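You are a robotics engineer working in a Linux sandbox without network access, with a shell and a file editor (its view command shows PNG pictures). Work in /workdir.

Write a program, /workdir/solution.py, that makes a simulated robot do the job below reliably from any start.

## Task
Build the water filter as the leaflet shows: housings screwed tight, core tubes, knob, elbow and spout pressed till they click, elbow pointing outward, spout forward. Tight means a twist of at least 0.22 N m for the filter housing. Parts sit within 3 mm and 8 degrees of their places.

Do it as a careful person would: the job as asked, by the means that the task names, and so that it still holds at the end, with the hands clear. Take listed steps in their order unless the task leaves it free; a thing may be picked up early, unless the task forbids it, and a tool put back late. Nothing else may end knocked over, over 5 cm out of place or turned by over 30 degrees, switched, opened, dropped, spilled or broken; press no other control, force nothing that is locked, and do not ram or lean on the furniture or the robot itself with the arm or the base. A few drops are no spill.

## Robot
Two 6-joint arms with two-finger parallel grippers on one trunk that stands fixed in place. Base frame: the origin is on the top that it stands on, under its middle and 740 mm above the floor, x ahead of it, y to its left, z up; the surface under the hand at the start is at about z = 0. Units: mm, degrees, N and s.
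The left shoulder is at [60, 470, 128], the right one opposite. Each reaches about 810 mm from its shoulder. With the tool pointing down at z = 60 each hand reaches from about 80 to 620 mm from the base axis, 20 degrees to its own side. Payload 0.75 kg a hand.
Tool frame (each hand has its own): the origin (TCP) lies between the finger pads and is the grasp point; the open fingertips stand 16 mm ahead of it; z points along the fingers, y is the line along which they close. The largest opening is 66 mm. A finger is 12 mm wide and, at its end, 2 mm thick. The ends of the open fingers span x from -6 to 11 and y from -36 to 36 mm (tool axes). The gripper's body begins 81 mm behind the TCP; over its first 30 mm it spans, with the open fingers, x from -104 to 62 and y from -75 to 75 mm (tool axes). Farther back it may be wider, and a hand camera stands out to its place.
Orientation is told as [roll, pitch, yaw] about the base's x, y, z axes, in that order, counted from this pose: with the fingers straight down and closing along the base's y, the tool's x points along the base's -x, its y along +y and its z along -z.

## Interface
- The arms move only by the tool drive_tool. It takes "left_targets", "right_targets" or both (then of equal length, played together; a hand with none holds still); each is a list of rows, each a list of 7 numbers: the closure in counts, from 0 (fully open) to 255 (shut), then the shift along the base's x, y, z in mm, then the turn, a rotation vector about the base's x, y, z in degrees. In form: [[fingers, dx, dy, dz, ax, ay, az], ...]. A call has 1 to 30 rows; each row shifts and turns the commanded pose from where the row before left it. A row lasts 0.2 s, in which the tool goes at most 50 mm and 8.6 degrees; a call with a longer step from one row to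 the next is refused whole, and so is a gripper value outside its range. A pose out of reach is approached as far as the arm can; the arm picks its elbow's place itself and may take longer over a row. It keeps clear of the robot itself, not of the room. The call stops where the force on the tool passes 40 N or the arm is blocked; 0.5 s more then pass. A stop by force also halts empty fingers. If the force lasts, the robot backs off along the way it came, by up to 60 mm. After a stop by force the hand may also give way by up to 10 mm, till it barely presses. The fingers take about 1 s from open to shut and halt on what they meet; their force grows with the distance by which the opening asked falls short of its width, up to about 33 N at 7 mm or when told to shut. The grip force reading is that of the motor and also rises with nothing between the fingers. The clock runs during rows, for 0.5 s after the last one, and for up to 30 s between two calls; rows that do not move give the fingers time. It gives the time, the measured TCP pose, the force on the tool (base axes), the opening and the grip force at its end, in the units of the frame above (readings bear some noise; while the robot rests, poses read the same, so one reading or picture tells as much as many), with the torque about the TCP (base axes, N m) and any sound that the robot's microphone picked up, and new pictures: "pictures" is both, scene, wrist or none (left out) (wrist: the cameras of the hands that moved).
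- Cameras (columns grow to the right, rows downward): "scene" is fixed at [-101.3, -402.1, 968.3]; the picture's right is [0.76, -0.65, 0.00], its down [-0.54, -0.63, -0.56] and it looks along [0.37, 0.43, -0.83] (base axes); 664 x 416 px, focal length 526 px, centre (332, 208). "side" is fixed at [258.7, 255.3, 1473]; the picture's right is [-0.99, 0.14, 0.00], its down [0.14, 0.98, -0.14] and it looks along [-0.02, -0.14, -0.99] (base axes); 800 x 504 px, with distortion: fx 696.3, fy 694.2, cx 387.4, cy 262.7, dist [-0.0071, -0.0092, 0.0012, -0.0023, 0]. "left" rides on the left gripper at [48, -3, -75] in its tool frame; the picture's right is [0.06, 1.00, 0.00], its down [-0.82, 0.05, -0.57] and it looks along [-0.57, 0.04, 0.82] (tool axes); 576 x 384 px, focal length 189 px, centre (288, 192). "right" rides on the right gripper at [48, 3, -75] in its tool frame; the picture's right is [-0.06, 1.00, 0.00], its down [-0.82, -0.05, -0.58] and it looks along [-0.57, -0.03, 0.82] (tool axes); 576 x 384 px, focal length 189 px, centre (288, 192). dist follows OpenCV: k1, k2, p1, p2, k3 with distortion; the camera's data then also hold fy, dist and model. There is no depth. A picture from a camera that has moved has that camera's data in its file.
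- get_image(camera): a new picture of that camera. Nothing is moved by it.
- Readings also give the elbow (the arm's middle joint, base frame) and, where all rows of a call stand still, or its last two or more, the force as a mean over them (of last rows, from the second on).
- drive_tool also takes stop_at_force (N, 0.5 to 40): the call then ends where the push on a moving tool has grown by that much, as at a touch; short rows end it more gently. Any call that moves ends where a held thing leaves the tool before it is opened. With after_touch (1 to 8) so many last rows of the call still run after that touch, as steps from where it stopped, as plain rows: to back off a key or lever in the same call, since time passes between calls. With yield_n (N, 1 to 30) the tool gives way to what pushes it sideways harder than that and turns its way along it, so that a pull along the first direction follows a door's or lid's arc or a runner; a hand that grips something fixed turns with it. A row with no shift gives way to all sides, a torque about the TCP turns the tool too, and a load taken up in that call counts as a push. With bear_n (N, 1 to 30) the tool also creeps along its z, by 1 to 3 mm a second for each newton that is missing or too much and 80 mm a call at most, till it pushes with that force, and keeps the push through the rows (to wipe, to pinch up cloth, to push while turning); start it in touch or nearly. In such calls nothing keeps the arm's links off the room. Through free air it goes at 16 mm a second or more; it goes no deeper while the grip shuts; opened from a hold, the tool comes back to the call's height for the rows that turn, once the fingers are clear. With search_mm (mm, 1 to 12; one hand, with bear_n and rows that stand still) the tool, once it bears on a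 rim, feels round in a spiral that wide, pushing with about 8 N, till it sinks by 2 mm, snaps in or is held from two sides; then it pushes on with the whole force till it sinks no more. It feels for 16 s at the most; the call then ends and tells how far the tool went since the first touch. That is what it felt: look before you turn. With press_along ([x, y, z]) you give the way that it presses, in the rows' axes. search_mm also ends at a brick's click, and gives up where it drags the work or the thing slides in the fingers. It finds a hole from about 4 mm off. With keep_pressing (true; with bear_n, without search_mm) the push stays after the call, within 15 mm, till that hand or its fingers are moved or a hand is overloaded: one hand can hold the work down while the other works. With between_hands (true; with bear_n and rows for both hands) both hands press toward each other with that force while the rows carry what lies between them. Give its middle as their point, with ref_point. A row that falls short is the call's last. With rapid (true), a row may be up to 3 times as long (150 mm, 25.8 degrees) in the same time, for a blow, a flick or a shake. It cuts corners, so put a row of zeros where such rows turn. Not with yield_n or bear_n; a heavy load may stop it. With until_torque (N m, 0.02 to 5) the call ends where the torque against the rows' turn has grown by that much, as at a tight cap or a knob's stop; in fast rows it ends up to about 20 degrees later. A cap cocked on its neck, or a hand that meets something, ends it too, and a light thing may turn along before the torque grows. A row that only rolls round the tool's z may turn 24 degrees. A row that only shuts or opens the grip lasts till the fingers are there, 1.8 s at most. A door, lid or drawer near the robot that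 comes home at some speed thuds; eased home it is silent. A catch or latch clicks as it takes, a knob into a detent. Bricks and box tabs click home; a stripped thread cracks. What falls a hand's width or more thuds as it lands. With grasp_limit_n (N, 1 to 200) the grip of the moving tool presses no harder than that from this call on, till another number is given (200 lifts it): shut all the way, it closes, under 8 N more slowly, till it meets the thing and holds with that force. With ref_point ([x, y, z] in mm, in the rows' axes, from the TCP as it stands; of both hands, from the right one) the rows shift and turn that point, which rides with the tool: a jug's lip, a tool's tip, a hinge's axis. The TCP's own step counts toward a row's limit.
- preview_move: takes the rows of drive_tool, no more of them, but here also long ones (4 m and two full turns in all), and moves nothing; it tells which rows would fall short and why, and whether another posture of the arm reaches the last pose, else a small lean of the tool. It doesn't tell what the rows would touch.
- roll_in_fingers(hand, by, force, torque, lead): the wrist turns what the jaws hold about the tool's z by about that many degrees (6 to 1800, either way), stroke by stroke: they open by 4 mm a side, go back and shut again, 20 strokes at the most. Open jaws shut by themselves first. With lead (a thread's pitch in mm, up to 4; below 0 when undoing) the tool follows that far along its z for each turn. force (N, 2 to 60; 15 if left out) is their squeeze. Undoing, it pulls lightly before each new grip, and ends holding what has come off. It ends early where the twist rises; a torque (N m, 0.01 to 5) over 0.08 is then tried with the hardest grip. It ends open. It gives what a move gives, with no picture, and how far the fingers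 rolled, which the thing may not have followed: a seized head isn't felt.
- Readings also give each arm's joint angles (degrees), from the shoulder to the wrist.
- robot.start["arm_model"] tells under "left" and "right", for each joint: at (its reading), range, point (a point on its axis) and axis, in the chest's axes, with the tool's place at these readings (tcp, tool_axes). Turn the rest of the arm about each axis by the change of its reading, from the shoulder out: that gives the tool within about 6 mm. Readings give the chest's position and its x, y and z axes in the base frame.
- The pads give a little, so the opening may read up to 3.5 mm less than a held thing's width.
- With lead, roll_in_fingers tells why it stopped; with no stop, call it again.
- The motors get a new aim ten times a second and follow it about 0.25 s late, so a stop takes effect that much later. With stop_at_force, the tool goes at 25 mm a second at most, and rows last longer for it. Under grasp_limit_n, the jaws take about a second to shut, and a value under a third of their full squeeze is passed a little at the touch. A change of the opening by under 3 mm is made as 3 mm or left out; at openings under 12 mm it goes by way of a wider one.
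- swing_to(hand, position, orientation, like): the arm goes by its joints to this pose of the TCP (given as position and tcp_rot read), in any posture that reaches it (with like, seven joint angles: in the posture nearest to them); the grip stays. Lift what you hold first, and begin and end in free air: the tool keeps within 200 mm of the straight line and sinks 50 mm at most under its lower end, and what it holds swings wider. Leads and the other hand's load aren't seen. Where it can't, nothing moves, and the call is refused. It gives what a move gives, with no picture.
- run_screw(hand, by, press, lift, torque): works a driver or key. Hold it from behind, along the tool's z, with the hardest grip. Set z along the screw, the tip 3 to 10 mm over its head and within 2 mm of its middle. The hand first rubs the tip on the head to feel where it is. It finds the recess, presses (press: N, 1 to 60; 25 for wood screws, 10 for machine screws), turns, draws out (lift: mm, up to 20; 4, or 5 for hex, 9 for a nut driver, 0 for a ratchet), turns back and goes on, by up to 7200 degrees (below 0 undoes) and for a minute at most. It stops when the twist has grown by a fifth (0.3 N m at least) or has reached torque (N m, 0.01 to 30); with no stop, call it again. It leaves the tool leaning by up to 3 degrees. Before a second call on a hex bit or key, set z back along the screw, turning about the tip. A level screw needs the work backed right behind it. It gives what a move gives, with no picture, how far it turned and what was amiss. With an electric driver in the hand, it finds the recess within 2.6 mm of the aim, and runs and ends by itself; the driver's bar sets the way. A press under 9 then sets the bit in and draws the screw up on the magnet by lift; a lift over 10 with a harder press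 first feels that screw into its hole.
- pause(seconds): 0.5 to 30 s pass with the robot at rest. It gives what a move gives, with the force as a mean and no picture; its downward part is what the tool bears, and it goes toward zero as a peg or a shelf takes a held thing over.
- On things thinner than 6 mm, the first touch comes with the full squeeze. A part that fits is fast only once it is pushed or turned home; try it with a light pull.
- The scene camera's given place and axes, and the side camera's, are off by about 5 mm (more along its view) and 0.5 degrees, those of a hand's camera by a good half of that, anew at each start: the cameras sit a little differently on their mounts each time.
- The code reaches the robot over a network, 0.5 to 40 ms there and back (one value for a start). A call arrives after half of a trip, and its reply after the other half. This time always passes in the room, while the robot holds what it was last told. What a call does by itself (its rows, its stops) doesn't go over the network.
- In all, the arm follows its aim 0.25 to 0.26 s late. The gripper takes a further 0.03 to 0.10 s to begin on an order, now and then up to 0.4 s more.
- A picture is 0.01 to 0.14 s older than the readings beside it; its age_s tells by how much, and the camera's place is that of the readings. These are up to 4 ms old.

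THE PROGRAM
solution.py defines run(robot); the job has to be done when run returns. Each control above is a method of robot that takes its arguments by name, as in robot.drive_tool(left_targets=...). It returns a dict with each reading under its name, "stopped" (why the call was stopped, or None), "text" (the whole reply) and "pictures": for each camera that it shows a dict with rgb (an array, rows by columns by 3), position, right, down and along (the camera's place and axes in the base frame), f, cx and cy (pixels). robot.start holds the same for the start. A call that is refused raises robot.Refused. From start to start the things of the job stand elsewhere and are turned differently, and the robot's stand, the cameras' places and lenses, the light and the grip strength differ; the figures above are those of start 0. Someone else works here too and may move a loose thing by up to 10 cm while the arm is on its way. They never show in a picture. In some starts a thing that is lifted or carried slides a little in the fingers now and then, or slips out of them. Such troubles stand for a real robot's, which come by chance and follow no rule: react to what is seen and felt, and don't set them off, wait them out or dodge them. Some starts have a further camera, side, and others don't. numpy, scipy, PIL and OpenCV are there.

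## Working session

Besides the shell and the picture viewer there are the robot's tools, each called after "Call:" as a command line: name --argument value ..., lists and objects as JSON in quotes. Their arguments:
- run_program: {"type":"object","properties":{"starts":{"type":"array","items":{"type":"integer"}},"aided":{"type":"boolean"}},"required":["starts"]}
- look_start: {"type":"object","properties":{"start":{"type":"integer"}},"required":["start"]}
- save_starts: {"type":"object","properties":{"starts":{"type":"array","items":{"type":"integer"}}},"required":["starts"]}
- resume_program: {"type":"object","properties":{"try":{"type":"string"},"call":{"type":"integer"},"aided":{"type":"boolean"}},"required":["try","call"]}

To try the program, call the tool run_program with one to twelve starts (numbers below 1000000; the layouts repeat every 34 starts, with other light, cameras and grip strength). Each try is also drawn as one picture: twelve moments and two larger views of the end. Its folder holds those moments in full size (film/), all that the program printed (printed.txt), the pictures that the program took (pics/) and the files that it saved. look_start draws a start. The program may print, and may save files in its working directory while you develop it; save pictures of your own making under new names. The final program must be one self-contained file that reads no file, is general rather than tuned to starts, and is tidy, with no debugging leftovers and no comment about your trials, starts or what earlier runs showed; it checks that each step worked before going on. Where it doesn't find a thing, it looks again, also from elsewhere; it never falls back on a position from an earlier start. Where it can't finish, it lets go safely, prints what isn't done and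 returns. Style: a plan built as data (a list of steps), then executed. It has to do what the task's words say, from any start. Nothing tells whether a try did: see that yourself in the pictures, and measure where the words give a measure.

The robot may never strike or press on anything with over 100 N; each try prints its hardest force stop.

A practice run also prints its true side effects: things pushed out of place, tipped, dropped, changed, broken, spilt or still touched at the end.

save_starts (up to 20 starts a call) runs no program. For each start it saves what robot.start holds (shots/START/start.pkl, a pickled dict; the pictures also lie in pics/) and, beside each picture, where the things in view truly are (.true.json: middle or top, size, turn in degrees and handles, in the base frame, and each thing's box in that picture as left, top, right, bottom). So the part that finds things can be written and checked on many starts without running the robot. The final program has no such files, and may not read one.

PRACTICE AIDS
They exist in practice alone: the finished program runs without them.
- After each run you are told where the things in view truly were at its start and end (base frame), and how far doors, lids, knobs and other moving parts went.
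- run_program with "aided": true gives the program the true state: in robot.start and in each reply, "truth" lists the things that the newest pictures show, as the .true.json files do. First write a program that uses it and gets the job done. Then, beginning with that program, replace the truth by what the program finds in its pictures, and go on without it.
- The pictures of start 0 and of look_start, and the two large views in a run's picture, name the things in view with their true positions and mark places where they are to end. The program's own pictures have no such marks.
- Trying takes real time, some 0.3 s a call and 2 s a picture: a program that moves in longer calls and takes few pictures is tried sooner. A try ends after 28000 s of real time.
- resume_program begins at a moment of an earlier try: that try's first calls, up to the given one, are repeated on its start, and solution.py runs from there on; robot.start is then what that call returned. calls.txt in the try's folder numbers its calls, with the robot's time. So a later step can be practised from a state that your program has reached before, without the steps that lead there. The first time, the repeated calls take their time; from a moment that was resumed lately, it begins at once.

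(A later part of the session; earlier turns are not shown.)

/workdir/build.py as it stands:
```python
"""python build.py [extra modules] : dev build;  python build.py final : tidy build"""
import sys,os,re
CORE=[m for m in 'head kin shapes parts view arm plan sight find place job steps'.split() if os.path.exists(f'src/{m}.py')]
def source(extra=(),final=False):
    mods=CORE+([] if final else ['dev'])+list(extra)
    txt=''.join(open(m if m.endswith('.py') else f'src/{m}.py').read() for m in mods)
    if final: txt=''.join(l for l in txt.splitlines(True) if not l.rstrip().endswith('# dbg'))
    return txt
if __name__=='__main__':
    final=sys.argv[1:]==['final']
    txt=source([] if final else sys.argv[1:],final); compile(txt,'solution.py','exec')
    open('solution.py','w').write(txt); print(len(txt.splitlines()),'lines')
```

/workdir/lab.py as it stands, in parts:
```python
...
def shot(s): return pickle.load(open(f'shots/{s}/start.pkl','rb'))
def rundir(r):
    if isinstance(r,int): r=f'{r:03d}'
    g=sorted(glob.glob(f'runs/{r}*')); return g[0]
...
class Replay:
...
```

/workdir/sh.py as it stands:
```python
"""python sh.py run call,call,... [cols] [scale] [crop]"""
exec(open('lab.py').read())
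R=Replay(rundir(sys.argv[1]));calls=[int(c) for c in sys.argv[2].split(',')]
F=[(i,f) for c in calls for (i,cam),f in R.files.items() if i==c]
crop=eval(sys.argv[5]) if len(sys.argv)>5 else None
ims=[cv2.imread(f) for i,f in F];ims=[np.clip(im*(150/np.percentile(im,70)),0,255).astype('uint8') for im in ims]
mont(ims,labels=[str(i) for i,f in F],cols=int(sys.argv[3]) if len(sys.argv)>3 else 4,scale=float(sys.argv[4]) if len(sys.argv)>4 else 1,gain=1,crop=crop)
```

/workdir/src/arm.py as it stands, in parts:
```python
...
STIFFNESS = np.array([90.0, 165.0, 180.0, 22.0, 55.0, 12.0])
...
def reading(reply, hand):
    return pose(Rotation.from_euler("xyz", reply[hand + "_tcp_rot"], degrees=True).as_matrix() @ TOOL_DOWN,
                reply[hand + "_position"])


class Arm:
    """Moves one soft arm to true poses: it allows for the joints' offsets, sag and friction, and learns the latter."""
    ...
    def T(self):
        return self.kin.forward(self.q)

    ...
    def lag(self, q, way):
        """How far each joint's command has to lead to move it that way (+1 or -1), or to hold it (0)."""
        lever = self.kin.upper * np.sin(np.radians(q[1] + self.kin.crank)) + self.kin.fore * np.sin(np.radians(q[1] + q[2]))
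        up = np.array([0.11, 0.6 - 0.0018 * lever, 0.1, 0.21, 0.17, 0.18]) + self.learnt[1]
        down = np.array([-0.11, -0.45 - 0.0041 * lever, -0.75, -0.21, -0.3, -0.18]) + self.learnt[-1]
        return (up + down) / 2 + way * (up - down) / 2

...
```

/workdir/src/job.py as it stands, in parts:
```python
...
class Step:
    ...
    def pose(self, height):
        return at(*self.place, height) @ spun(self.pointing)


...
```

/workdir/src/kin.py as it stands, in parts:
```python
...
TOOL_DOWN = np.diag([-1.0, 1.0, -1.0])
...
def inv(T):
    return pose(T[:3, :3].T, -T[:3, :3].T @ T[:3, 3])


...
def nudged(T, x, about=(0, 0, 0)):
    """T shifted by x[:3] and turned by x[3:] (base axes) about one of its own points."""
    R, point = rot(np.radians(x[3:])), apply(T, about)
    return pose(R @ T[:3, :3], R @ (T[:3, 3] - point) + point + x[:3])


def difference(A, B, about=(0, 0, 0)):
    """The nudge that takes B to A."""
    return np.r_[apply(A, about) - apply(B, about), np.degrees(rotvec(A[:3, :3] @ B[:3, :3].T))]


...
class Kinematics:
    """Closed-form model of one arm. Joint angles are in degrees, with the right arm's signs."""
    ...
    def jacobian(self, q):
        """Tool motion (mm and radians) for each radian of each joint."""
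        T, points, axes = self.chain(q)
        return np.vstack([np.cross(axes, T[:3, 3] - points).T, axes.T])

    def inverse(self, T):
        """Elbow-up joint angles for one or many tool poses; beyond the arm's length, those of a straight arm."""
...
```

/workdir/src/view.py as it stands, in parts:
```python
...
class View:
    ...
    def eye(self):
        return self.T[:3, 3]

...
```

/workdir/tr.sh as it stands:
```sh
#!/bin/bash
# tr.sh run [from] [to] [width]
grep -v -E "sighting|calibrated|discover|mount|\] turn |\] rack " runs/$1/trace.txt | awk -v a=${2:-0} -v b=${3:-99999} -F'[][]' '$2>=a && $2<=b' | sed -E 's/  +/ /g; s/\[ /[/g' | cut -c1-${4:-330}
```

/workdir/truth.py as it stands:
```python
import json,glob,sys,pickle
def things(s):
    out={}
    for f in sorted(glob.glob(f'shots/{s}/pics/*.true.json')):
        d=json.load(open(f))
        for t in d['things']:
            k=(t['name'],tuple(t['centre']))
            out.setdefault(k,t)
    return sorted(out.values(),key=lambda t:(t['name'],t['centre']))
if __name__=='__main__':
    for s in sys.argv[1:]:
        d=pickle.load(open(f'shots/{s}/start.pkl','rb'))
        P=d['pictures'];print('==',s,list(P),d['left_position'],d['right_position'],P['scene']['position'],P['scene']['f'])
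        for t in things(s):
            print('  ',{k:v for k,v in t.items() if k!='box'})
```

View /workdir/v/a.png

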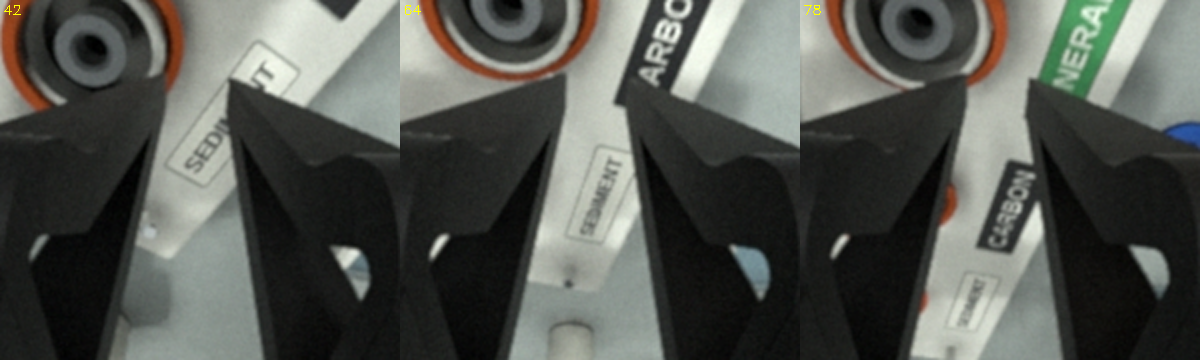

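```bash
cd /workdir && for s in 0 10 13 23 30; do echo == $s; grep -E "\] (choose|enter|lowered|rubbed|pressed|gripped|TROUBLE|FITTED)" runs/013_start$s/trace.txt | sed -E 's/  +/ /g; s/\[ /[/g' | awk '/choose/{on=($0~/tube|knob|elbow|spout/)} on' | grep -v "choose spout" | sed -E 's/^\[[0-9]+\] //; s/ -?[0-9.]+ -?[0-9.]+ -?[0-9.]+\] / ] /; s/heard: //' | cut -c1-70 | awk '/^choose/{printf "\n%s ", $2 $3 $4 $5 $6 "/" $8 "/" $9; next} /^gripped/{printf "g%s ", $3; next} /^FITTED/{next} {printf "| %s ", $0}' ; echo; done | sed 's/pressed/p/g; s/lowered/lo/g; s/enter/en/g' | cut -c1-420
```

```text
== 0

sedimentcoretubeleft0.00/0/3 g33.30 | en [1.13 -0.5 42.29 ] [3.5, -4.2, 11.7] | rubbed 2.50 [-2.41 2.84 37.76 ] [-4.8, 7.6, 0.4] | lo [0.7 -1.15 31.84 ] [9.8, -14.0, -0.6] | p 7 [1.15 -0.94 -0.8 ] [6.9, -11.1, 20.5] snap 
carboncoretubeleft0.00/0/3 g32.80 | en [-0.17 -0.19 40.31 ] [2.5, -3.0, 6.1] | lo [0.36 0.14 31.52 ] [1.8, -3.1, 5.5] | p 7 [0.3 0.52 -0.36 ] [4.1, -6.4, 19.1] snap 
mineralcoretubeleft0.68/20/2 g33.20 | en [-0.04 -0.2 41.44 ] [1.6, -3.2, 6.8] | lo [0.78 -1.17 34.71 ] [0.5, -2.1, 5.6] | p 7 [0.16 -0.15 2.41 -0.19 -0.18 0.1 ] [-2.9, 7.3, 12.0] snap 
knobright2.1010-30/[191.9/-237.52 g33.50 | en [2.97 0.13 39.86 ] [3.1, 10.0, 10.3] | p 7 [0.7 0.41 8.61 1.18 0.39 -0.1 ] [-2.0, -9.3, 16.5]  | p 12 [-4.05 -0.04 -1.56 ] [2.2, -0.9, 17.6] snap 
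elbowleft0.31810/[564.63/377.76 g32.80 | en [2.13 -0.22 59.66 -0.91 -0.51 0.3 ] [2.0, -0.3, 13.5] | rubbed 2.50 [0.36 0.76 51.69 ] [0.9, -4.8, 9.3] | p 7 [-0.86 -0.26 -0.16 ] [5.3, -9.2, 18.5] snap | TROUBLE spout the spout could not be taken | TROUBLE spout the spout could not be taken | TROUBLE spout the spout could not be taken g32.70 | TROUBLE spout out of reach 
== 10

sedimentcoretubeleft0.00/0/4 g30.00 | en [0.28 -0.57 38.35 ] [1.6, -1.0, 6.3] | lo [-0.11 0.08 29.53 ] [1.7, -1.7, 8.2] | p 7 [-0.83 0.38 -0.85 ] [1.8, -2.7, 15.4] snap 
carboncoretubeleft0.00/0/4 g30.20 | en [0.72 -1.46 42.48 ] [3.1, -5.6, 14.3] | rubbed 2.50 [-0.23 1.83 35.81 ] [-0.2, -0.1, 3.1] | lo [0.22 -0.69 31.78 -0.06 0.03 -0.2 ] [3.0, -4.9, 4.5] | p 7 [-0. -1.15 0.07 ] [2.4, -5.6, 19.2] snap 
mineralcoretubeleft0.00/0/4 g30.60 | en [0.04 0.27 39.05 ] [1.4, -3.9, 5.7] | lo [0.27 -0.09 29.76 ] [0.5, -3.2, 5.8] | p 7 [-0.1 -0.38 -0.74 ] [-2.3, 6.6, 12.2] snap 
knobright2.18100/[162.31/-300.35 g29.20 
knobleft0.181010/[151.97/-119.3 g30.00 | en [0.26 -3.29 37.06 ] [0.2, -0.7, 17.5] | p 7 [0.19 -1.4 3.53 ] [-3.4, 4.5, 23.0]  | p 12 [-0.2 -1.45 3.15 ] [0.0, -1.0, 20.5]  | p 17 [-0.6 -1.6 2.65 ] [4.1, -10.0, 26.7]  | p 22 [-1.05 1.34 -1.65 ] [2.6, -8.1, 26.0]  | p 27 [-1.25 1.31 -1.78 ] [5.7, -12.6, 32.4]  | TROUBLE knob the knob did not click | en [3.69 -3.59 39.11 ] [2.1, 6.5, 17.7] | TROUBLE knob the knob did not 
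== 13

sedimentcoretubeleft0.00/0/1 g33.10 | en [-0.42 -0.02 38.17 ] [0.9, -2.1, 5.8] | lo [0.29 0.46 30.14 ] [2.6, -3.1, 6.9] | p 7 [0.22 0.55 -0.26 ] [2.9, -2.5, 16.8] snap 
carboncoretubeleft0.00/0/3 g32.70 | en [-0.15 0.37 38.41 ] [0.5, -2.1, 4.9] | lo [-0.06 -0.15 29.91 -0.08 0.08 0. ] [2.0, -7.1, 10.2] | p 7 [0.29 0.09 0.01 ] [1.7, -3.9, 19.9] snap 
mineralcoretubeleft0.70/20/2 g33.30 | en [0.33 0.21 37.61 ] [2.0, -4.1, 4.3] | lo [0.56 -0.8 30.4 ] [2.1, -3.8, 5.8] | p 7 [0.09 -0.03 -0.07 ] [-0.1, 2.0, 12.8] snap 
== 23

sedimentcoretubeleft0.02/0/3 
sedimentcoretubeleft0.02/0/3 g33.20 | en [-0.53 0.93 28.34 ] [2.6, -15.0, 16.3] | lo [0.3 -0.69 28.21 ] [4.1, -31.0, 1.3] 
carboncoretubeleft0.00/0/1 | TROUBLE carbon core tube out of reach 
== 30

sedimentcoretubeleft0.17/10/2 g33.20 | en [-0.04 -0.24 40.63 -0.03 0.08 -0.1 ] [4.4, -9.5, 4.0] | lo [0.55 0.28 29.7 ] [1.1, -3.1, 5.4] | p 7 [0.02 0.7 -0.2 ] [-2.0, 2.2, 13.3]  | p 12 [-0. 0.88 -1.13 ] [-4.1, 9.7, 14.7] snap 
carboncoretubeleft0.00/0/3 g33.20 | en [0.09 0.67 38.51 ] [1.4, -1.7, 5.6] | lo [0.08 -0.31 30.12 ] [1.6, -3.8, 6.5] | p 7 [-0.04 0.12 -0.51 ] [6.7, -14.1, 20.3] snap 
mineralcoretubeleft0.00/0/3 g33.10 | en [0.58 -0.27 40.86 ] [1.1, -3.4, 5.2] | lo [-0.12 -0.63 30.14 ] [1.5, -1.6, 5.7] | p 7 [-0.33 0.1 -0.54 ] [-0.8, 1.7, 14.5]  | p 12 [-0.93 0.59 -1.28 ] [-2.1, -1.6, 23.1] snap 
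knobright0.211010/[111.18/-154.8 g33.30 | en [0.33 0.97 38.89 ] [-1.0, -3.7, 13.8] | p 7 [0.49 1.69 7.88 ] [-0.7, -3.2, 26.8]  | p 12 [0.03 0.53 2.7 ] [0.2, -1.4, 26.3]  | p 17 [-0.22 -0.06 -1.09 ] [3.4, 7.3, 29.3] snap 
elbowleft4.0090/[439.08/303.77 g33.00 
elbowright0.30810/[126.43/-63.62 g33.40 | en [0.12 0.01 50.57 ] [0.5, 3.8, 13.1] | p 7 [-0.35 -0.45 -0.96 ] [0.1, 0.9, 19.1] snap g32.80 g33.00 | en [-2. -2.08 57.85 ] [1.4, -3.8, 22.6] | rubbed 2.50 [-3.41 -1.75 54.98 ] [-5.0, 7.2, 8.9] | p 7 [-2.22 -1.02 2.73 ] [1.0, -1.9, 26.0]  | p 12 [-5.26 -0.9 -1. ] [-2.6, -0.4, 25.4]  | p 17 [-8.46 -0.01 -5.99 ] [-4.6, -3.2, 25.8]  | TROUBLE spout the spout did not click | en
```

```bash
cd /workdir && ./tr.sh 013_start10 608 612 200;  ./tr.sh 013_start30 700 745 200; python sh.py 013_start10 608,619 2 2 '(188,110,388,290)'; cp v/a.png v/b.png; python sh.py 013_start30 $(grep "held spout" runs/013_start30/trace.txt | sed -E 's/^\[([0-9]+)\].*/\1/' | paste -sd,) 3 0.8
```

```text
[608] held knob 24.70 48 57 [0.11 0.05 -0.17 0. -0.08 -0. ] 48 57 [0.13 0.05 -0.19 0.03 -0.24 -0. ]
[608] base 391 459 [-0.88 0.64 -0.59 -0.01 0.35 0.05]
[609] settle 0 [0. 0.59 -1.89 -0.14 -0.17 -0.12]
[610] settle 1 [0.61 0. 0.2 -0.49 -0.42 0.12]
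[611] enter [0.26 -3.29 37.06 -0.63 -0.07 -0.08] [0.2, -0.7, 17.5]
[612] pressed 7 [0.19 -1.4 3.53 -0.81 -0.13 0.07] [-3.4, 4.5, 23.0] 
[700] settle 2 [-0.13 0.07 -0.23 -0.05 0.51 0.59]
[701] gripped 8.70 32.80 [0.53 0.36 -0.1 0.14 0.37 0.58]
[702] held spout 8.70 120 243 [-0.48 0.15 0.1 -0.09 -0.17 -0.35] 105 224 [-7.45 -0.07 7.52 0.56 -17.07 -1.2 ]
[704] held spout 8.70 123 245 [-0.07 -0.22 0.22 -0.02 -0.13 0.36] 119 241 [-0.64 -0.29 4.67 -0.45 -3.08 1.27]
[705] stood [-5.34 2.01 -1.75 -0.18 1.07 -0.65]
[708] confirm spout 0.57 [0.55 0.25 -0.15 -0.13 0.45 -0.18] [0.57 0.57 0.46 0.44 0.43 0.4 ]
[708] choose spout left 0.43 85 0 0 [248.79 454.31 -0. ] None
[709] confirm spout 0.74 [0.75 -2.57 -0.02 -0.45 -0.05 -4.35] [0.74 0.68 0.58 0.54 0.53 0.53]
[710] confirm spout 0.77 [-0.22 0.26 -0.62 0.23 -0.25 0.84] [0.77 0.72]
[710] settle 0 [-1.02 1.71 0.08 0.63 -0.62 1.1 ]
[711] settle 1 [0.29 1.2 -1.23 0.69 0.35 0.13]
[712] gripped 8.70 33.00 [0.4 1.09 -1.23 0.68 0.34 0.23]
[713] held spout 8.70 110 156 [-1.43 0.13 0.22 -0.5 -0.99 -0.09] 104 127 [2.16 -0.05 0.36 -0.49 -3.77 -0.41]
[714] held spout 8.70 116 158 [0.37 -0.01 -0.6 -0.03 -0.34 -0.13] 98 126 [3.81 -0.2 0.04 0.07 -2.87 -0.3 ]
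[714] base 77 86 [-0.12 2.02 0.43 -0.02 -0.03 -0.06]
[715] settle 0 [6.41 2.99 0.35 -0.32 0.34 0.95]
[716] settle 1 [2.66 0.92 0.38 -0.24 0.23 0.44]
[717] settle 2 [1.51 0.55 0.32 -0.13 0.13 -0.06]
[718] settle 3 [1.15 1.23 0.34 0.06 0.13 -0.07]
[719] enter [-2. -2.08 57.85 -0.56 -0.22 -0.07] [1.4, -3.8, 22.6]
[720] rubbed 2.50 [-3.41 -1.75 54.98 -0.45 0.1 -0.31] [-5.0, 7.2, 8.9]
[721] pressed 7 [-2.22 -1.02 2.73 -0.39 -0.04 0.75] [1.0, -1.9, 26.0] 
[722] pressed 12 [-5.26 -0.9 -1. -0.25 0.49 0.01] [-2.6, -0.4, 25.4] 
[723] pressed 17 [-8.46 -0.01 -5.99 0.23 1.01 -0.16] [-4.6, -3.2, 25.8] 
[723] TROUBLE spout the spout did not click
[726] held spout 8.70 60 176 [-0.79 0.92 -0.32 0.61 -0.16 3.99] 64 162 [-8.77 -0.72 7.71 -0.36 4.29 -3.29]
[726] base 67 76 [0.09 0.2 0.55 0.05 -0.02 -0.07]
[727] settle 0 [0.37 -0.32 -0.01 0.01 -0.1 -0.64]
[728] enter [0.25 -1.28 52.21 -0.09 0.03 0.11] [0.8, -0.1, 4.9]
[729] pressed 7 [0.35 0.29 -2.94 0.29 -0.02 0.13] [3.6, -3.5, 16.4] 
[730] pressed 12 [1.99 0.42 -3.57 0.22 -0.32 0.11] [7.4, -5.9, 24.2] 
[731] pressed 17 [1.89 1.4 -4.76 0.33 -0.31 -0.11] [4.5, -3.9, 23.9] 
[731] TROUBLE spout the spout did not click
[734] held spout 8.70 67 153 [-1.45 -0.74 0.48 0.07 -0.34 -2.06] 57 99 [8.02 -1.3 -2.08 -0.84 -10.55 -5.13]
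[735] stood [-3.81 -1.1 -3.71 -0.04 0.19 0.03]
[738] confirm spout 0.14 [-29.49 20.35 -0.01 -0.01 -0. -83.73] [0.14 0.14 0.12 0.12 0.11 0.1 ]
[742] TROUBLE spout there is no way to bring the spout to its place
[744] TROUBLE spout there is no way to bring the spout to its place
```

View /workdir/v/b.png

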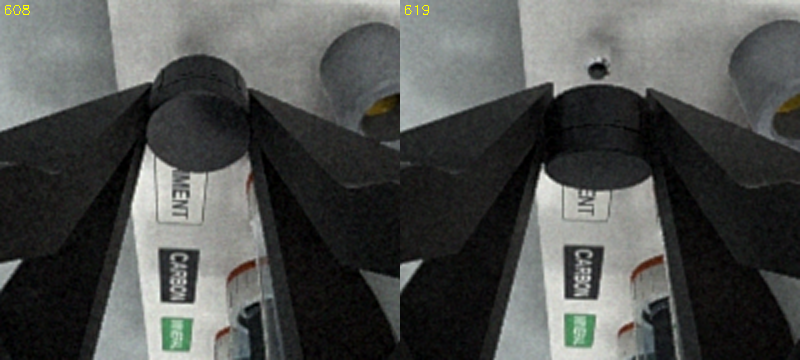

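View /workdir/v/a.png

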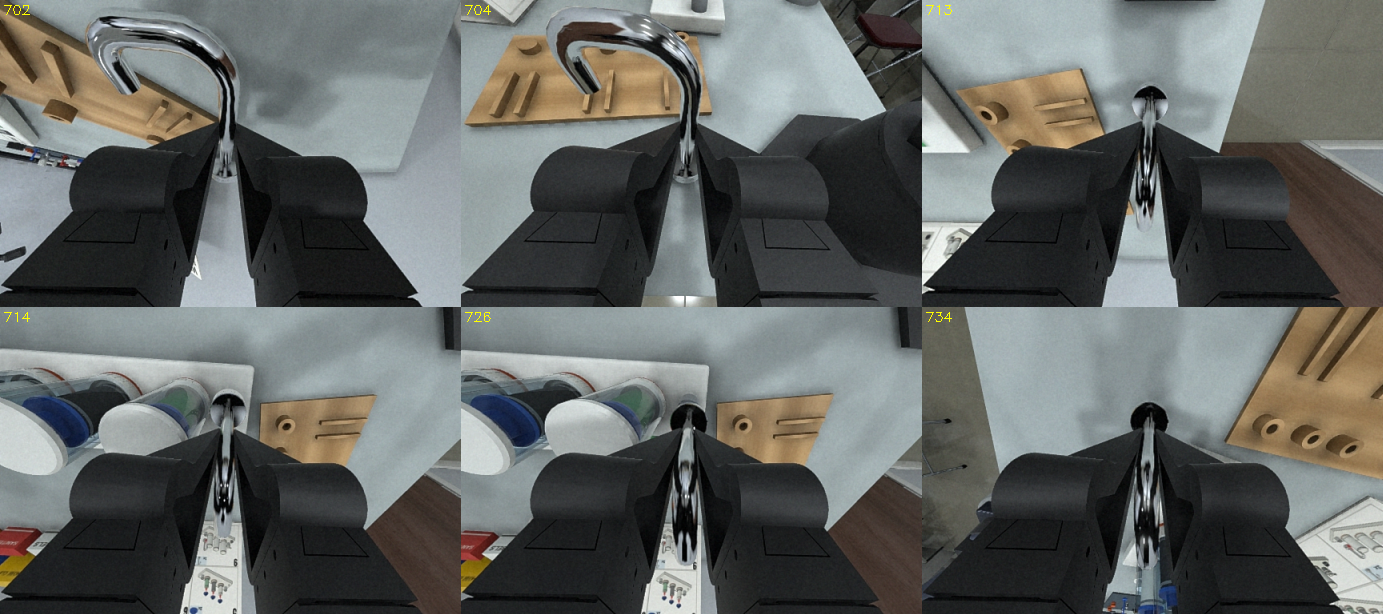

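```bash
cd /workdir && cat > t13.py <<'E'
exec(open('lab.py').read())
def look(run,hand,calls):
    R=Replay(rundir(run));arm=Arm(R,hand);aim=arm.aim
    for i,(n,k,r,t) in enumerate(R.L):
        if n=='swing_to' and k['hand']==hand: aim=pose(Rotation.from_euler('xyz',k['orientation'],degrees=True).as_matrix()@TOOL_DOWN,k['position'])
        if n=='drive_tool' and hand+'_targets' in k:
            for row in k[hand+'_targets']: aim=nudged(aim,np.array(row[1:]))
            if 'now the measured' in r['text']: aim=reading(r,hand)
        if i in calls:
            q=arm.kin.inverse(reading(r,hand));c=arm.kin.inverse(aim);J=arm.kin.jacobian(q);J[:3]/=1000
            w=np.r_[r[hand+'_contact_force'],r[hand+'_wrist_torque']]
            Jp=J[:3];C=Jp@np.diag(1/STIFFNESS)@Jp.T*1000
            print(i,'q',q.round(1),'cmd-q',c-q,'\n    lagdown',arm.lag(q,-1),'up',arm.lag(q,1),'F',w[:3],'tau/K',np.degrees(-J.T@w/STIFFNESS),'Czz',C[2,2].round(2),'kzz',np.linalg.inv(C)[:,2])
look('013_start10','left',range(608,617))
look('013_start30','left',range(714,724))
E
python t13.py
```

```text
608 q [-63.2 -16.  139.5  -1.7  44.5  21.5] cmd-q [-0.72 -0.1   0.15 -0.06 -0.51 -0.65] 
    lagdown [-0.11 -1.37 -0.75 -0.21 -0.3  -0.18] up [0.11 0.2  0.1  0.21 0.17 0.18] F [ 0.3 -2.   6.6] tau/K [ 0.12  0.51  0.71  0.12  0.27 -0.13] Czz 0.94 kzz [-0.53  1.12  2.16]
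609 q [-64.1 -15.  140.5  -1.8  42.5  20.6] cmd-q [-0.62  0.01  0.29  0.11 -0.91 -0.29] 
    lagdown [-0.11 -1.37 -0.75 -0.21 -0.3  -0.18] up [0.11 0.2  0.1  0.21 0.17 0.18] F [ 2.1 -0.6  6.9] tau/K [-0.29  0.54  0.68 -0.28  0.22  0.18] Czz 0.92 kzz [-0.53  1.18  2.28]
610 q [-64.  -14.6 140.5  -2.   42.4  21. ] cmd-q [-0.59 -0.06 -0.72  0.21 -0.07 -0.51] 
    lagdown [-0.11 -1.37 -0.75 -0.21 -0.3  -0.18] up [0.11 0.2  0.1  0.21 0.17 0.18] F [-3.5  9.5 -3.3] tau/K [-0.19 -0.42 -1.38 -0.13 -1.83  0.43] Czz 0.9 kzz [-0.53  1.18  2.31]
611 q [-64.2 -14.  141.4  -2.2  39.8  21.2] cmd-q [-0.47  0.33  0.51  0.38 -0.95 -0.58] 
    lagdown [-0.11 -1.37 -0.75 -0.21 -0.3  -0.18] up [0.11 0.2  0.1  0.21 0.17 0.18] F [ 0.2 -0.7 17.5] tau/K [0.03 1.41 1.44 0.32 0.23 0.09] Czz 0.92 kzz [-0.56  1.25  2.38]
612 q [-64.3 -13.2 141.7  -2.3  38.4  21.1] cmd-q [-0.72  1.4   0.62  0.72 -0.54 -0.67] 
    lagdown [-0.11 -1.37 -0.75 -0.21 -0.3  -0.18] up [0.11 0.2  0.1  0.21 0.17 0.18] F [-3.4  4.5 23. ] tau/K [ 0.16  1.81  1.19  1.01 -0.65  0.58] Czz 0.91 kzz [-0.56  1.28  2.44]
613 q [-64.4 -13.1 141.7  -2.3  38.4  21. ] cmd-q [-0.59  1.75  1.06  0.76  0.92 -0.62] 
    lagdown [-0.11 -1.37 -0.75 -0.21 -0.3  -0.18] up [0.11 0.2  0.1  0.21 0.17 0.18] F [ 0.  -1.  20.5] tau/K [-0.03  2.07  2.05  0.98  1.53  0.89] Czz 0.91 kzz [-0.56  1.28  2.44]
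614 q [-64.7 -12.9 141.7  -2.   38.5  20.6] cmd-q [-0.29  2.03  1.55  0.54  1.03 -0.22] 
    lagdown [-0.11 -1.37 -0.75 -0.21 -0.3  -0.18] up [0.11 0.2  0.1  0.21 0.17 0.18] F [  4.1 -10.   26.7] tau/K [-0.04  2.65  3.56  1.33  3.02  1.12] Czz 0.91 kzz [-0.56  1.27  2.44]
615 q [-64.4 -12.2 141.9  -2.   38.5  20.9] cmd-q [-0.48  1.75  1.74  0.7   1.19 -0.63] 
    lagdown [-0.11 -1.38 -0.75 -0.21 -0.3  -0.18] up [0.11 0.19 0.1  0.21 0.17 0.18] F [ 2.6 -8.1 26. ] tau/K [0.11 2.66 3.3  0.93 2.87 0.47] Czz 0.87 kzz [-0.56  1.26  2.51]
616 q [-64.6 -12.2 141.9  -1.8  38.4  20.5] cmd-q [-0.34  2.2   2.12  0.55  1.43 -0.11] 
    lagdown [-0.11 -1.37 -0.75 -0.21 -0.3  -0.18] up [0.11 0.19 0.1  0.21 0.17 0.18] F [  5.7 -12.6  32.4] tau/K [-0.11  3.25  4.38  1.77  3.77  1.43] Czz 0.87 kzz [-0.56  1.26  2.51]
714 q [-57.2  -1.  105.3  -5.4  76.3 -60. ] cmd-q [ 0.52  1.01 -1.29 -0.18  0.42  0.68] 
    lagdown [-0.11 -1.87 -0.75 -0.21 -0.3  -0.18] up [ 0.11 -0.02  0.1   0.21  0.17  0.18] F [-0.8  1.   2.5] tau/K [ 0.01  0.31  0.12  0.23 -0.26  0.24] Czz 1.19 kzz [-0.12  0.29  0.95]
715 q [-57.3  -0.9 106.7  -5.6  75.4 -58.8] cmd-q [ 0.94  0.32 -1.3  -0.49  0.29  1.03] 
    lagdown [-0.11 -1.86 -0.75 -0.21 -0.3  -0.18] up [ 0.11 -0.02  0.1   0.21  0.17  0.18] F [ 1.7 -5.   4.5] tau/K [ 0.24  0.39  0.77  0.72  0.71 -0.04] Czz 1.16 kzz [-0.13  0.31  0.98]
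716 q [-56.5  -0.9 106.7  -5.8  75.4 -58.4] cmd-q [ 0.8   0.31 -1.5  -0.17  0.13  0.66] 
    lagdown [-0.11 -1.86 -0.75 -0.21 -0.3  -0.18] up [ 0.11 -0.02  0.1   0.21  0.17  0.18] F [-2.6  3.5 -2.6] tau/K [ 0.12 -0.26 -0.61 -0.32 -0.85 -0.1 ] Czz 1.17 kzz [-0.13  0.31  0.98]
717 q [-56.1  -0.9 106.7  -5.9  75.3 -58.6] cmd-q [ 0.71  0.33 -1.5  -0.14  0.13  0.45] 
    lagdown [-0.11 -1.86 -0.75 -0.21 -0.3  -0.18] up [ 0.11 -0.02  0.1   0.21  0.17  0.18] F [-1.   0.4  0.4] tau/K [ 0.16 -0.06 -0.14  0.07 -0.52  0.01] Czz 1.17 kzz [-0.13  0.31  0.98]
718 q [-56.1  -0.9 106.7  -6.   75.2 -58.5] cmd-q [ 0.8  -0.53 -1.52 -0.15  0.31  0.95] 
    lagdown [-0.11 -1.86 -0.75 -0.21 -0.3  -0.18] up [ 0.11 -0.02  0.1   0.21  0.17  0.18] F [ 4.1 -7.9  0.2] tau/K [ 0.09 -0.14  0.71  0.95  1.53  0.28] Czz 1.17 kzz [-0.13  0.31  0.97]
719 q [-56.1  -1.1 107.5  -6.2  74.1 -58.3] cmd-q [ 1.06  1.83 -0.9  -0.14 -0.22  1.1 ] 
    lagdown [-0.11 -1.85 -0.75 -0.21 -0.3  -0.18] up [ 0.11 -0.01  0.1   0.21  0.17  0.18] F [ 1.4 -3.8 22.6] tau/K [ 0.22  2.46  2.24  1.05  0.19 -0.24] Czz 1.17 kzz [-0.14  0.32  0.98]
720 q [-56.1  -0.9 107.9  -6.4  73.8 -58. ] cmd-q [ 0.69  1.61 -1.23  0.09  0.05  0.79] 
    lagdown [-0.11 -1.85 -0.75 -0.21 -0.3  -0.18] up [ 0.11 -0.02  0.1   0.21  0.17  0.18] F [-5.   7.2  8.9] tau/K [ 0.17  1.1   0.01  0.18 -1.84 -0.19] Czz 1.17 kzz [-0.14  0.33  0.99]
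721 q [-56.6  -0.9 108.2  -6.3  73.4 -59.6] cmd-q [ 0.97  2.47 -0.66  0.08  0.13  0.82] 
    lagdown [-0.11 -1.85 -0.75 -0.21 -0.3  -0.18] up [ 0.11 -0.01  0.1   0.21  0.17  0.18] F [ 1.  -1.9 26. ] tau/K [ 0.09  2.89  2.4   0.95 -0.12 -0.33] Czz 1.16 kzz [-0.14  0.33  1.  ]
722 q [-56.7  -0.6 108.6  -6.7  73.1 -58.9] cmd-q [ 1.06  2.79 -0.63  0.55  0.41  1.03] 
    lagdown [-0.11 -1.85 -0.75 -0.21 -0.3  -0.18] up [ 0.11 -0.02  0.1   0.21  0.17  0.18] F [-2.6 -0.4 25.4] tau/K [ 0.59  2.89  2.09  1.82 -0.64 -0.26] Czz 1.15 kzz [-0.14  0.34  1.01]
723 q [-57.   -0.1 109.   -6.9  72.9 -58.8] cmd-q [ 1.27  2.9  -0.61  0.82  0.63  0.84] 
    lagdown [-0.11 -1.86 -0.75 -0.21 -0.3  -0.18] up [ 0.11 -0.02  0.1   0.21  0.17  0.18] F [-4.6 -3.2 25.8] tau/K [ 1.23  2.95  2.24  3.68 -0.38 -0.1 ] Czz 1.14 kzz [-0.14  0.35  1.03]
```

```bash
cd /workdir && cat > t14.py <<'E'
exec(open('lab.py').read())
import matplotlib; matplotlib.use('Agg'); import matplotlib.pyplot as plt
E
python t14.py 2>&1 | tail -1; cat > t14.py <<'E'
exec(open('lab.py').read())
def series(run,hand):
    R=Replay(rundir(run));arm=Arm(R,hand);aim=arm.aim;out=[]
    for i,(n,k,r,t) in enumerate(R.L):
        if n=='swing_to' and k['hand']==hand: aim=pose(Rotation.from_euler('xyz',k['orientation'],degrees=True).as_matrix()@TOOL_DOWN,k['position'])
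        if n=='drive_tool' and hand+'_targets' in k:
            for row in k[hand+'_targets']: aim=nudged(aim,np.array(row[1:]))
            if 'now the measured' in r['text']: aim=reading(r,hand)
            T=reading(r,hand);q=arm.kin.inverse(T);c=arm.kin.inverse(aim);J=arm.kin.jacobian(q);J[:3]/=1000
            w=np.r_[r[hand+'_contact_force'],r[hand+'_wrist_torque']]
            out.append((i,q,c-q,-J.T@w,-J[:3].T@w[:3],arm.lag(q,0),difference(aim,T),'out of reach' in r['text'] or 'now the measured' in r['text'],w))
    return out
if __name__=='__main__':
  for run,hand in (('013_start10','left'),('013_start10','right'),('013_start30','left'),('013_start30','right')):
    S=series(run,hand);print(run,hand,[s[0] for s in S if s[7]])
    for part in np.array_split(np.arange(len(S)),7):
        print('  ',S[part[0]][0],np.median([S[k][2]-S[k][5] for k in part],0),np.median([S[k][6] for k in part],0))
    D=[(b[2]-a[2],b[3]-a[3],b[4]-a[4]) for a,b in zip(S,S[1:]) if np.abs(b[1]-a[1]).max()<5 and not b[7]]
    e,t,f=(np.array(x) for x in zip(*D));e=np.radians(e)
    print('   K',(e*t).sum(0)/(e*e).sum(0),[round(np.corrcoef(e[:,j],t[:,j])[0,1],2).item() for j in range(6)],'Kf',(e*f).sum(0)/(e*e).sum(0),[round(np.corrcoef(e[:,j],f[:,j])[0,1],2).item() for j in range(6)])
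E
python t14.py
```

```text
ModuleNotFoundError: No module named 'matplotlib'
013_start10 left [625, 635]
   5 [ 0.01  0.61  0.17 -0.04  0.02  0.01] [ 0.56 -0.69  5.26 -0.35 -0.39 -0.  ]
   98 [-0.1   0.06  0.08  0.09  0.09 -0.14] [-0.07 -0.87  6.96 -0.84 -0.56 -0.01]
   179 [-0.07  1.02  0.65  0.08 -0.02 -0.14] [-0.62  0.06 -0.04 -0.23  0.05 -0.03]
   287 [-0.44  1.05  0.46 -0.01 -0.09 -0.17] [-2.98 -1.79  2.15 -0.57 -0.22 -0.22]
   378 [-0.3   0.66  0.43 -0.04  0.18 -0.07] [-3.22 -0.58  6.92 -0.76 -0.36 -0.18]
   468 [-0.22  1.72  0.3  -0.    0.33  0.14] [-2.01 -0.15 -3.55  0.58  0.11 -0.34]
   548 [-0.3   0.4   0.26  0.08  0.06 -0.22] [-1.72 -1.75  4.19 -0.7  -0.34 -0.13]
   K [ 60.74 129.06 319.69  14.23  10.03   7.75] [0.28, 0.67, 0.73, 0.26, 0.03, 0.6] Kf [ 57.57 130.82 336.31   3.32 -21.95   0.  ] [0.25, 0.64, 0.72, 0.06, -0.07, 0.03]
013_start10 right []
   18 [ 0.03  0.5   0.1  -0.01 -0.03 -0.13] [-0.34 -1.05  6.65  0.8  -0.48  0.04]
   28 [-0.06  0.    0.23  0.22  0.02 -0.02] [ 0.74  2.14 16.6   1.56 -1.03 -0.04]
   188 [-0.11 -0.42  0.32 -0.02 -0.1  -0.01] [ 0.65 -0.46 17.71  1.89 -0.71 -0.06]
   198 [-0.11  0.25 -0.24  0.04  0.23  0.06] [ 1.33  1.22  7.57  1.31 -0.4  -0.19]
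   314 [-0.08  0.4  -0.05 -0.04 -0.14 -0.  ] [ 1.74  0.99  5.44  0.23 -0.37 -0.04]
   441 [-0.08  0.52  0.22  0.02 -0.08 -0.  ] [ 1.35  1.04  1.71  0.23 -0.49 -0.12]
   592 [-0.04  0.25  0.05 -0.04 -0.13  0.16] [ 0.11  1.77  5.98  0.13 -0.29 -0.2 ]
   K [ 88.72 116.29 313.74   4.81   9.1    8.28] [0.52, 0.51, 0.66, 0.1, 0.06, 0.66] Kf [ 88.08 133.16 343.     8.21 -15.16  -0.  ] [0.51, 0.52, 0.67, 0.17, -0.01, -0.15]
013_start30 left []
   5 [ 0.04  0.22 -0.21 -0.12  0.28 -0.01] [ 0.97 -1.26  8.72 -0.77 -0.56  0.  ]
   82 [ 0.01  0.94 -0.51 -0.06  0.55 -0.13] [ 0.54 -1.71  5.48 -0.42 -0.3   0.15]
   188 [ 0.16  0.68 -0.21 -0.04  0.74  0.14] [ 1.42  0.66 10.75 -0.83 -0.33 -0.07]
   402 [ 0.42  1.8  -0.44 -0.1   0.64  0.74] [ 3.74 -0.02  2.13 -0.2  -0.18 -0.25]
   480 [ 0.65  2.22 -0.54 -0.16  0.37  1.06] [ 4.85 -0.97 -3.82  0.38  0.48 -0.44]
   544 [ 0.59  1.67 -1.04 -0.07  0.66  0.72] [ 6.34 -2.52  4.6  -0.29 -0.22 -0.11]
   666 [ 0.67  1.27 -1.17 -0.11  0.39  0.58] [ 7.5  -2.98  4.16 -0.19 -0.19 -0.02]
   K [ 88.4  143.08 288.06  22.22  11.5   10.37] [0.41, 0.78, 0.69, 0.25, 0.04, 0.8] Kf [ 87.11 143.64 297.21  11.9  -18.42  -0.  ] [0.39, 0.76, 0.67, 0.12, -0.06, -0.15]
013_start30 right [320]
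   18 [ 0.01 -0.41 -0.21  0.1   0.31 -0.02] [ 0.14  1.16  9.26  0.99 -0.76 -0.06]
   161 [-0.1   0.06 -0.22  0.17  0.48 -0.06] [ 0.15  0.39  7.35  0.93 -0.57 -0.  ]
   231 [-0.11  1.56 -0.06  0.06  0.58  0.49] [ 0.65 -0.52 -1.89 -0.51  0.24 -0.54]
   273 [-0.11  1.64 -0.34  0.07  0.59  0.7 ] [ 1.32  0.97 -0.69  0.29 -0.06 -0.72]
   315 [ 0.03  1.02 -4.54 -0.02  3.42  0.65] [ 5.37  9.55 21.92  1.08 -0.49 -0.42]
   463 [ 0.12  0.51 -4.08  0.18  3.29  0.89] [ 5.39 11.29 21.27  1.1  -0.23 -0.75]
   633 [ 0.19  1.02 -3.49 -0.2   3.41  1.56] [ 4.   11.26 18.98  0.38  0.05 -0.57]
   K [117.85  90.9  322.13  24.17 -27.18   7.91] [0.44, 0.59, 0.82, 0.43, -0.07, 0.63] Kf [119.91  91.09 336.59  20.22 -48.47   0.  ] [0.44, 0.56, 0.82, 0.33, -0.12, 0.04]
```

```bash
cd /workdir && cat > t15.py <<'E'
__name__='x';exec(open('t14.py').read())
for run,hand in (('013_start10','left'),('013_start30','left'),('013_start30','right'),('013_start0','left'),('013_start0','right')):
    S=series(run,hand);kin=Kinematics(shot(0),hand)
    for name in ('full','pos','d.03','d.1'):
        A=[];B=[]
        for a,b in zip(S,S[1:]):
            if np.abs(b[1]-a[1]).max()<3 and not b[7]:
                J=kin.jacobian(b[1]);J[:3]/=1000;e=np.radians(b[2]-a[2])
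                M={'full':lambda:np.linalg.inv(J.T)[:3],'pos':lambda:np.linalg.pinv(J[:3].T),'d.03':lambda:(np.linalg.inv(J@J.T+.03**2*np.eye(6))@J)[:3],'d.1':lambda:(np.linalg.inv(J@J.T+.1**2*np.eye(6))@J)[:3]}[name]()
                A.append(-M*e);B.append((b[8]-a[8])[:3])
        A=np.vstack(A);B=np.concatenate(B);K=np.linalg.lstsq(A,B,rcond=None)[0];print(run,hand,name,len(B)//3,K.round(0),B.std().round(1),(B-A@K).std().round(1))
E
python t15.py
```

```text
013_start10 left full 269 [ 47. 113. 145.  25. -18. -19.] 7.7 5.6
013_start10 left pos 269 [ 45. 170. 391. 143. 148.   0.] 7.7 5.6
013_start10 left d.03 269 [ 45. 124. 164.  25. -17. -17.] 7.7 5.5
013_start10 left d.1 269 [ 54. 175. 272.  41.   9. -12.] 7.7 5.3
013_start30 left full 214 [ 94. 110. 154. 128. -86.  12.] 7.1 5.4
013_start30 left pos 214 [115. 178. 348.  93. 116.   0.] 7.1 5.0
013_start30 left d.03 214 [ 95. 117. 167. 131. -80.  12.] 7.1 5.3
013_start30 left d.1 214 [107. 159. 262. 157. -31.  10.] 7.1 5.1
013_start30 right full 140 [ 83. 133. 185.   3. -65.  -3.] 8.7 4.0
013_start30 right pos 140 [110. 174. 430.  89. 141.  -0.] 8.7 5.0
013_start30 right d.03 140 [ 84. 140. 196.   5. -61.  -3.] 8.7 4.0
013_start30 right d.1 140 [ 96. 185. 282.   2. -27.  -6.] 8.7 4.1
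013_start0 left full 198 [  71.   74.  133.  -68. -121.   -5.] 8.4 6.6
013_start0 left pos 198 [100. 154. 419.  69. 122.  -0.] 8.4 6.6
013_start0 left d.03 198 [  71.   81.  148.  -52. -123.   -4.] 8.4 6.5
013_start0 left d.1 198 [ 86. 128. 261.  17. -96.  -3.] 8.4 6.5
013_start0 right full 177 [ 105.   88.  136.   41. -153.  -31.] 9.3 7.2
013_start0 right pos 177 [129. 153. 399. 136. 200.   0.] 9.3 7.3
013_start0 right d.03 177 [ 105.   94.  151.   38. -159.  -30.] 9.3 7.2
013_start0 right d.1 177 [ 101.  134.  249.   13. -137.  -25.] 9.3 7.2
```

```bash
cd /workdir && ./tr.sh 013_start0 210 250 190 | grep -v "\] base\|settle"; echo; ./tr.sh 013_start0 470 520 190 | grep -v "\] base"; echo;  ./tr.sh 013_start0 740 790 190 | grep -v "\] base\|settle" | head -20
```

```text
[210] confirm housing 0.46 [-0.29 -0.3 -0.34 -0.01 -0.01 0.8 ] [0.46 0.46]
[212] gripped 54.80 33.50 [0.45 -0.03 0.69 0.05 0.22 0.58]
[213] held housing 54.80 123 316 [-0.95 0.04 -0.38 0.29 1.09 -0.46] 121 305 [-0.12 0.27 -7.57 0.57 0.64 -0.3 ]
[215] held housing 54.80 SLID 76 289 [0.42 0. 0.18 0.13 -0.34 -0.21] 102 282 [0.12 0.33 -6.97 0.08 -2.24 -0.04]
[216] stood [0.42 3.8 7.24 0.98 0.14 -0.46]
[219] confirm housing 0.56 [-2.26 2.95 -0.18 0.03 0.32 0.01] [0.56 0.52]
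[219] choose sediment housing left 0.00 111 0 12 [132.86 171.65 -0.18] None
[221] confirm housing 0.46 [2.3 0.61 -0.65 0.13 -0.18 -0.39] [0.46 0.46]
[222] confirm housing 0.48 [0.01 -0.34 -0.31 0.06 -0.11 -0.22] [0.48 0.47]
[224] gripped 55.00 33.00 [-0.6 -0.56 -0.47 -0.17 -0.31 0.07]
[225] TOLD stopped in row 6 (left hand): the held thing left the tool; the commanded pose is now the measured one
[225] TROUBLE sediment housing stopped in row 6 (left hand): the held thing left the tool; the commanded pose is now the measured one
[231] choose sediment housing left 0.00 111 0 19 [137.24 170.55 -2.75] None
[232] confirm housing 0.52 [-0.15 -1.92 -0.66 -0.16 -0.16 -0.05] [0.52 0.48]
[233] confirm housing 0.48 [0.71 0.14 -0.09 -0.02 0.07 -0.39] [0.48 0.46]
[235] gripped 54.40 33.10 [-0.35 0.87 0.85 0.27 0.65 -0.15]
[236] held housing 54.40 86 160 [1.4 0.19 0.08 0.67 -0.83 -0. ] 40 70 [0.71 0.33 -3.76 0.04 -12.81 0. ]
[237] held housing 54.40 80 153 [0.22 -0.13 -1.33 0.06 -0.11 -0. ] 35 64 [-0.63 0.1 -4.41 -0.04 -12.63 -0. ]
[244] enter [0.6 1.22 41.91 -0.12 -0.5 -0.08] [8.0, -11.6, 10.3]
[247] FITTED sediment housing 0.73 [1.11 -2.34 5.36 -1.07 -0.27 0.02] [0.73 0.72 0.72]
[247] screw left [np.float64(0.1), np.float64(50.0)] [-54.98 20.28 77.39 0. 82.33 -115.46]

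[470] roll 144.00 [0.95 -0.7 -2.61 -0.79 -1.98] 22.70 [6.3, -10.7, 18.5] 0.13 55.20
[471] roll 168.00 [0.95 -0.62 -4.75 -1.01 -2.04] 43.60 [5.0, -12.2, 17.2] 0.97 54.40
[473] FITTED carbon housing 0.49 [0.08 -0.07 -3.89 0.62 0.03 -0.14] [0.49 0.33 0.36]
[474] FITTED carbon housing 0.54 [0.53 -0.8 -3.37 -0.2 -0.84 -0.03] [0.54 0.42 0.41]
[474] choose mineral housing right 9.88 72 -90 12 [72.17 -92.2 29.59] [-0.03 -1. -0.01 136.76 150.64 29.59]
[476] confirm housing 0.39 [-2.6 6.71 -0.13 -0.25 -0.01 8.46] [0.39 0.16]
[478] choose mineral housing right 9.27 92 -60 12 [60.35 -93.41 29.18] [0. 0. 1. 135. -300. 0.]
[479] confirm housing 0.61 [-4.21 2.29 -0.73 0.08 0.01 3.01] [0.61 0. ]
[480] TOLD stopped in row 2 (right hand): the force on the tool passed its limit at 47 N (the readings are from after the stop); the commanded pose is now the measured one
[480] TROUBLE mineral housing stopped in row 2 (right hand): the force on the tool passed its limit at 47 N (the readings are from after the stop); the commanded pose is now the measured one
[482] choose mineral housing right 9.17 92 -60 12 [52.97 -91.47 28.53] [0. 0. 1. 195. -330. 0.]
[483] confirm housing 0.48 [14.07 0.25 0.56 0.31 0.04 -2.82] [0.48 0. ]
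[483] choose mineral housing right 9.30 92 -60 12 [70.02 -90.89 29.42] [0. 0. 1. 195. -330. 0.]
[484] confirm housing 0.55 [0.36 0.25 0.05 -0.25 -0.02 -0.48] [0.55 0.55]
[485] confirm housing 0.60 [-0.25 0.27 -0.35 -0.17 -0.01 0.06] [0.6 0.6]
[485] settle 0 [1.61 -2.51 -5.27 0.81 -1.23 -0.69]
[486] settle 1 [2.45 2.03 0.2 1.62 -0.86 -1.49]
[487] settle 2 [1.77 3.57 1.54 1.69 -0.7 -1.1 ]
[488] settle 3 [-2.25 -15.42 -11.94 -1.66 0.39 -1.23]
[489] gripped 54.20 32.60 [-2.51 -15.94 -12.23 -1.61 0.64 -0.88]
[490] held housing 54.20 65 116 [-0.57 -0.22 0.73 -0.09 0.96 -0.23] 66 115 [-0.57 -0.16 1.09 -0.21 1.36 -0.17]
[490] route -21.90 17
[491] held housing 54.20 91 193 [-0.23 -0.05 0.14 0.04 -0.1 0.1 ] 105 219 [0.21 0.2 1.54 -0.01 -3.46 -0.01]
[492] stood [0.82 2.98 -1.14 -0.02 -1.13 -0.06]
[495] confirm housing 0.69 [0.09 0.65 -0.24 -0.12 0.08 -0.04] [0.69 0.69]
[495] choose mineral housing right 0.04 111 0 12 [201.16 -320.83 -0.24] None
[496] confirm housing 0.53 [1.2 1.6 -1.23 -0.2 0.38 -0.28] [0.53 0.49]
[497] confirm housing 0.52 [-0.18 -0.09 -0.11 0.01 0.07 -0.16] [0.52 0.52]
[497] settle 0 [0.72 -1.9 0.76 -0.37 -0.12 0.19]
[498] settle 1 [-1.03 -2.3 -6.63 0.49 0.29 -0.27]
[499] settle 2 [-0.02 -1.55 -0.29 -0.22 0.3 0.08]
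[500] gripped 54.20 32.10 [-0.01 -1.45 0.11 -0.22 0.3 0.08]
[501] held housing 54.20 86 164 [0.42 -0.11 -0.49 0.23 0.17 -0. ] 44 108 [-1.41 0.46 4.59 -0.11 -9.26 0. ]
[502] held housing 54.20 77 165 [-0.28 0.16 0.78 -0.14 0.41 0. ] 38 67 [-0.78 0.06 1.6 0. -16.64 -0. ]
[503] settle 0 [-5.71 -0.55 0.67 -0.06 0.21 0.36]
[504] settle 1 [2.53 -1.28 -0.47 0.35 0.08 -0.13]
[505] settle 2 [-1.93 -3.01 -10.83 -0.79 0.76 -0. ]
[506] settle 3 [-0.11 1.01 6.29 0.78 -0.06 0.04]
[507] settle 0 [0.72 -1.18 -6.97 -0.39 0.37 0.04]
[508] settle 1 [-2.5 -4.39 -8.06 -0.66 0.66 0.04]
[509] settle 2 [1.66 0.72 0.66 0.61 -0.2 -0.15]
[510] settle 3 [-2.91 -5.97 -6.07 -0.6 0.73 0.04]
[511] enter [2.22 3.34 47.12 1.29 -0.58 0.06] [8.0, 15.4, 12.1]
[512] rubbed 2.50 [1.42 1.89 44.15 0.87 -0.58 0.17] [-4.3, -2.0, -5.4]
[514] rubbed 4.00 [-1.24 -0.53 44.17 0.37 -0.22 0.34] [4.1, 5.7, 7.7]
[514] TROUBLE mineral housing the housing did not go into its place
[517] held housing 54.20 SLID 31 164 [-0.15 0.4 0.83 -0.09 -0.04 0. ] 98 196 [-1.81 -0.2 4.53 0.04 8.2 -0. ]
[518] stood [2.27 -0.07 -0.86 0.56 -0.13 -0.3 ]

[740] confirm spout 0.00 [0. 0. 0. 0. 0. 0.] [0. 0.]
[742] choose spout left 11.19 45 -45 6 [380.65 220.33 22.05] [0. 0. 1. 165. 60. 0.]
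[744] confirm spout 0.00 [0. 0. 0. 0. 0. 0.] [0. 0.]
[746] choose spout left 10.93 45 -45 6 [381.19 220.46 22.78] [0. 0. 1. 165. 60. 0.]
[748] confirm spout 0.00 [0. 0. 0. 0. 0. 0.] [0. 0.]
[750] choose spout left 11.21 45 -45 6 [380.47 220.35 22.08] [0. 0. 1. 165. 60. 0.]
[752] confirm spout 0.00 [0. 0. 0. 0. 0. 0.] [0. 0.]
[754] choose spout left 11.44 45 -45 6 [380.16 220.49 20.55] [0. 0. 1. 165. 60. 0.]
[756] confirm spout 0.00 [0. 0. 0. 0. 0. 0.] [0. 0.]
[758] choose spout left 10.36 45 -45 18 [380.96 219.83 20.05] [0. 0. 1. 165. 60. 0.]
[759] confirm spout 0.00 [0. 0. 0. 0. 0. 0.] [0. 0.]
[763] choose spout left 11.75 45 -45 6 [379.61 222.12 21.67] [0. 0. 1. 165. 60. 0.]
[764] confirm spout 0.00 [0. 0. 0. 0. 0. 0.] [0. 0.]
[766] choose spout left 11.30 45 -45 6 [380.28 220.49 20.02] [0. 0. 1. 165. 60. 0.]
[768] confirm spout 0.00 [0. 0. 0. 0. 0. 0.] [0. 0.]
[768] TROUBLE spout the spout could not be taken
[772] choose spout left 11.18 45 -45 6 [380.85 220.12 20.74] [0. 0. 1. 165. 60. 0.]
[774] confirm spout 0.00 [0. 0. 0. 0. 0. 0.] [0. 0.]
[777] choose spout left 11.88 45 -45 5 [379.91 220.46 21.91] [0. 0. 1. 165. 60. 0.]
[778] confirm spout 0.57 [-18.23 -8.39 -0.42 0.08 0.16 5.15] [0.57 0. ]
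```

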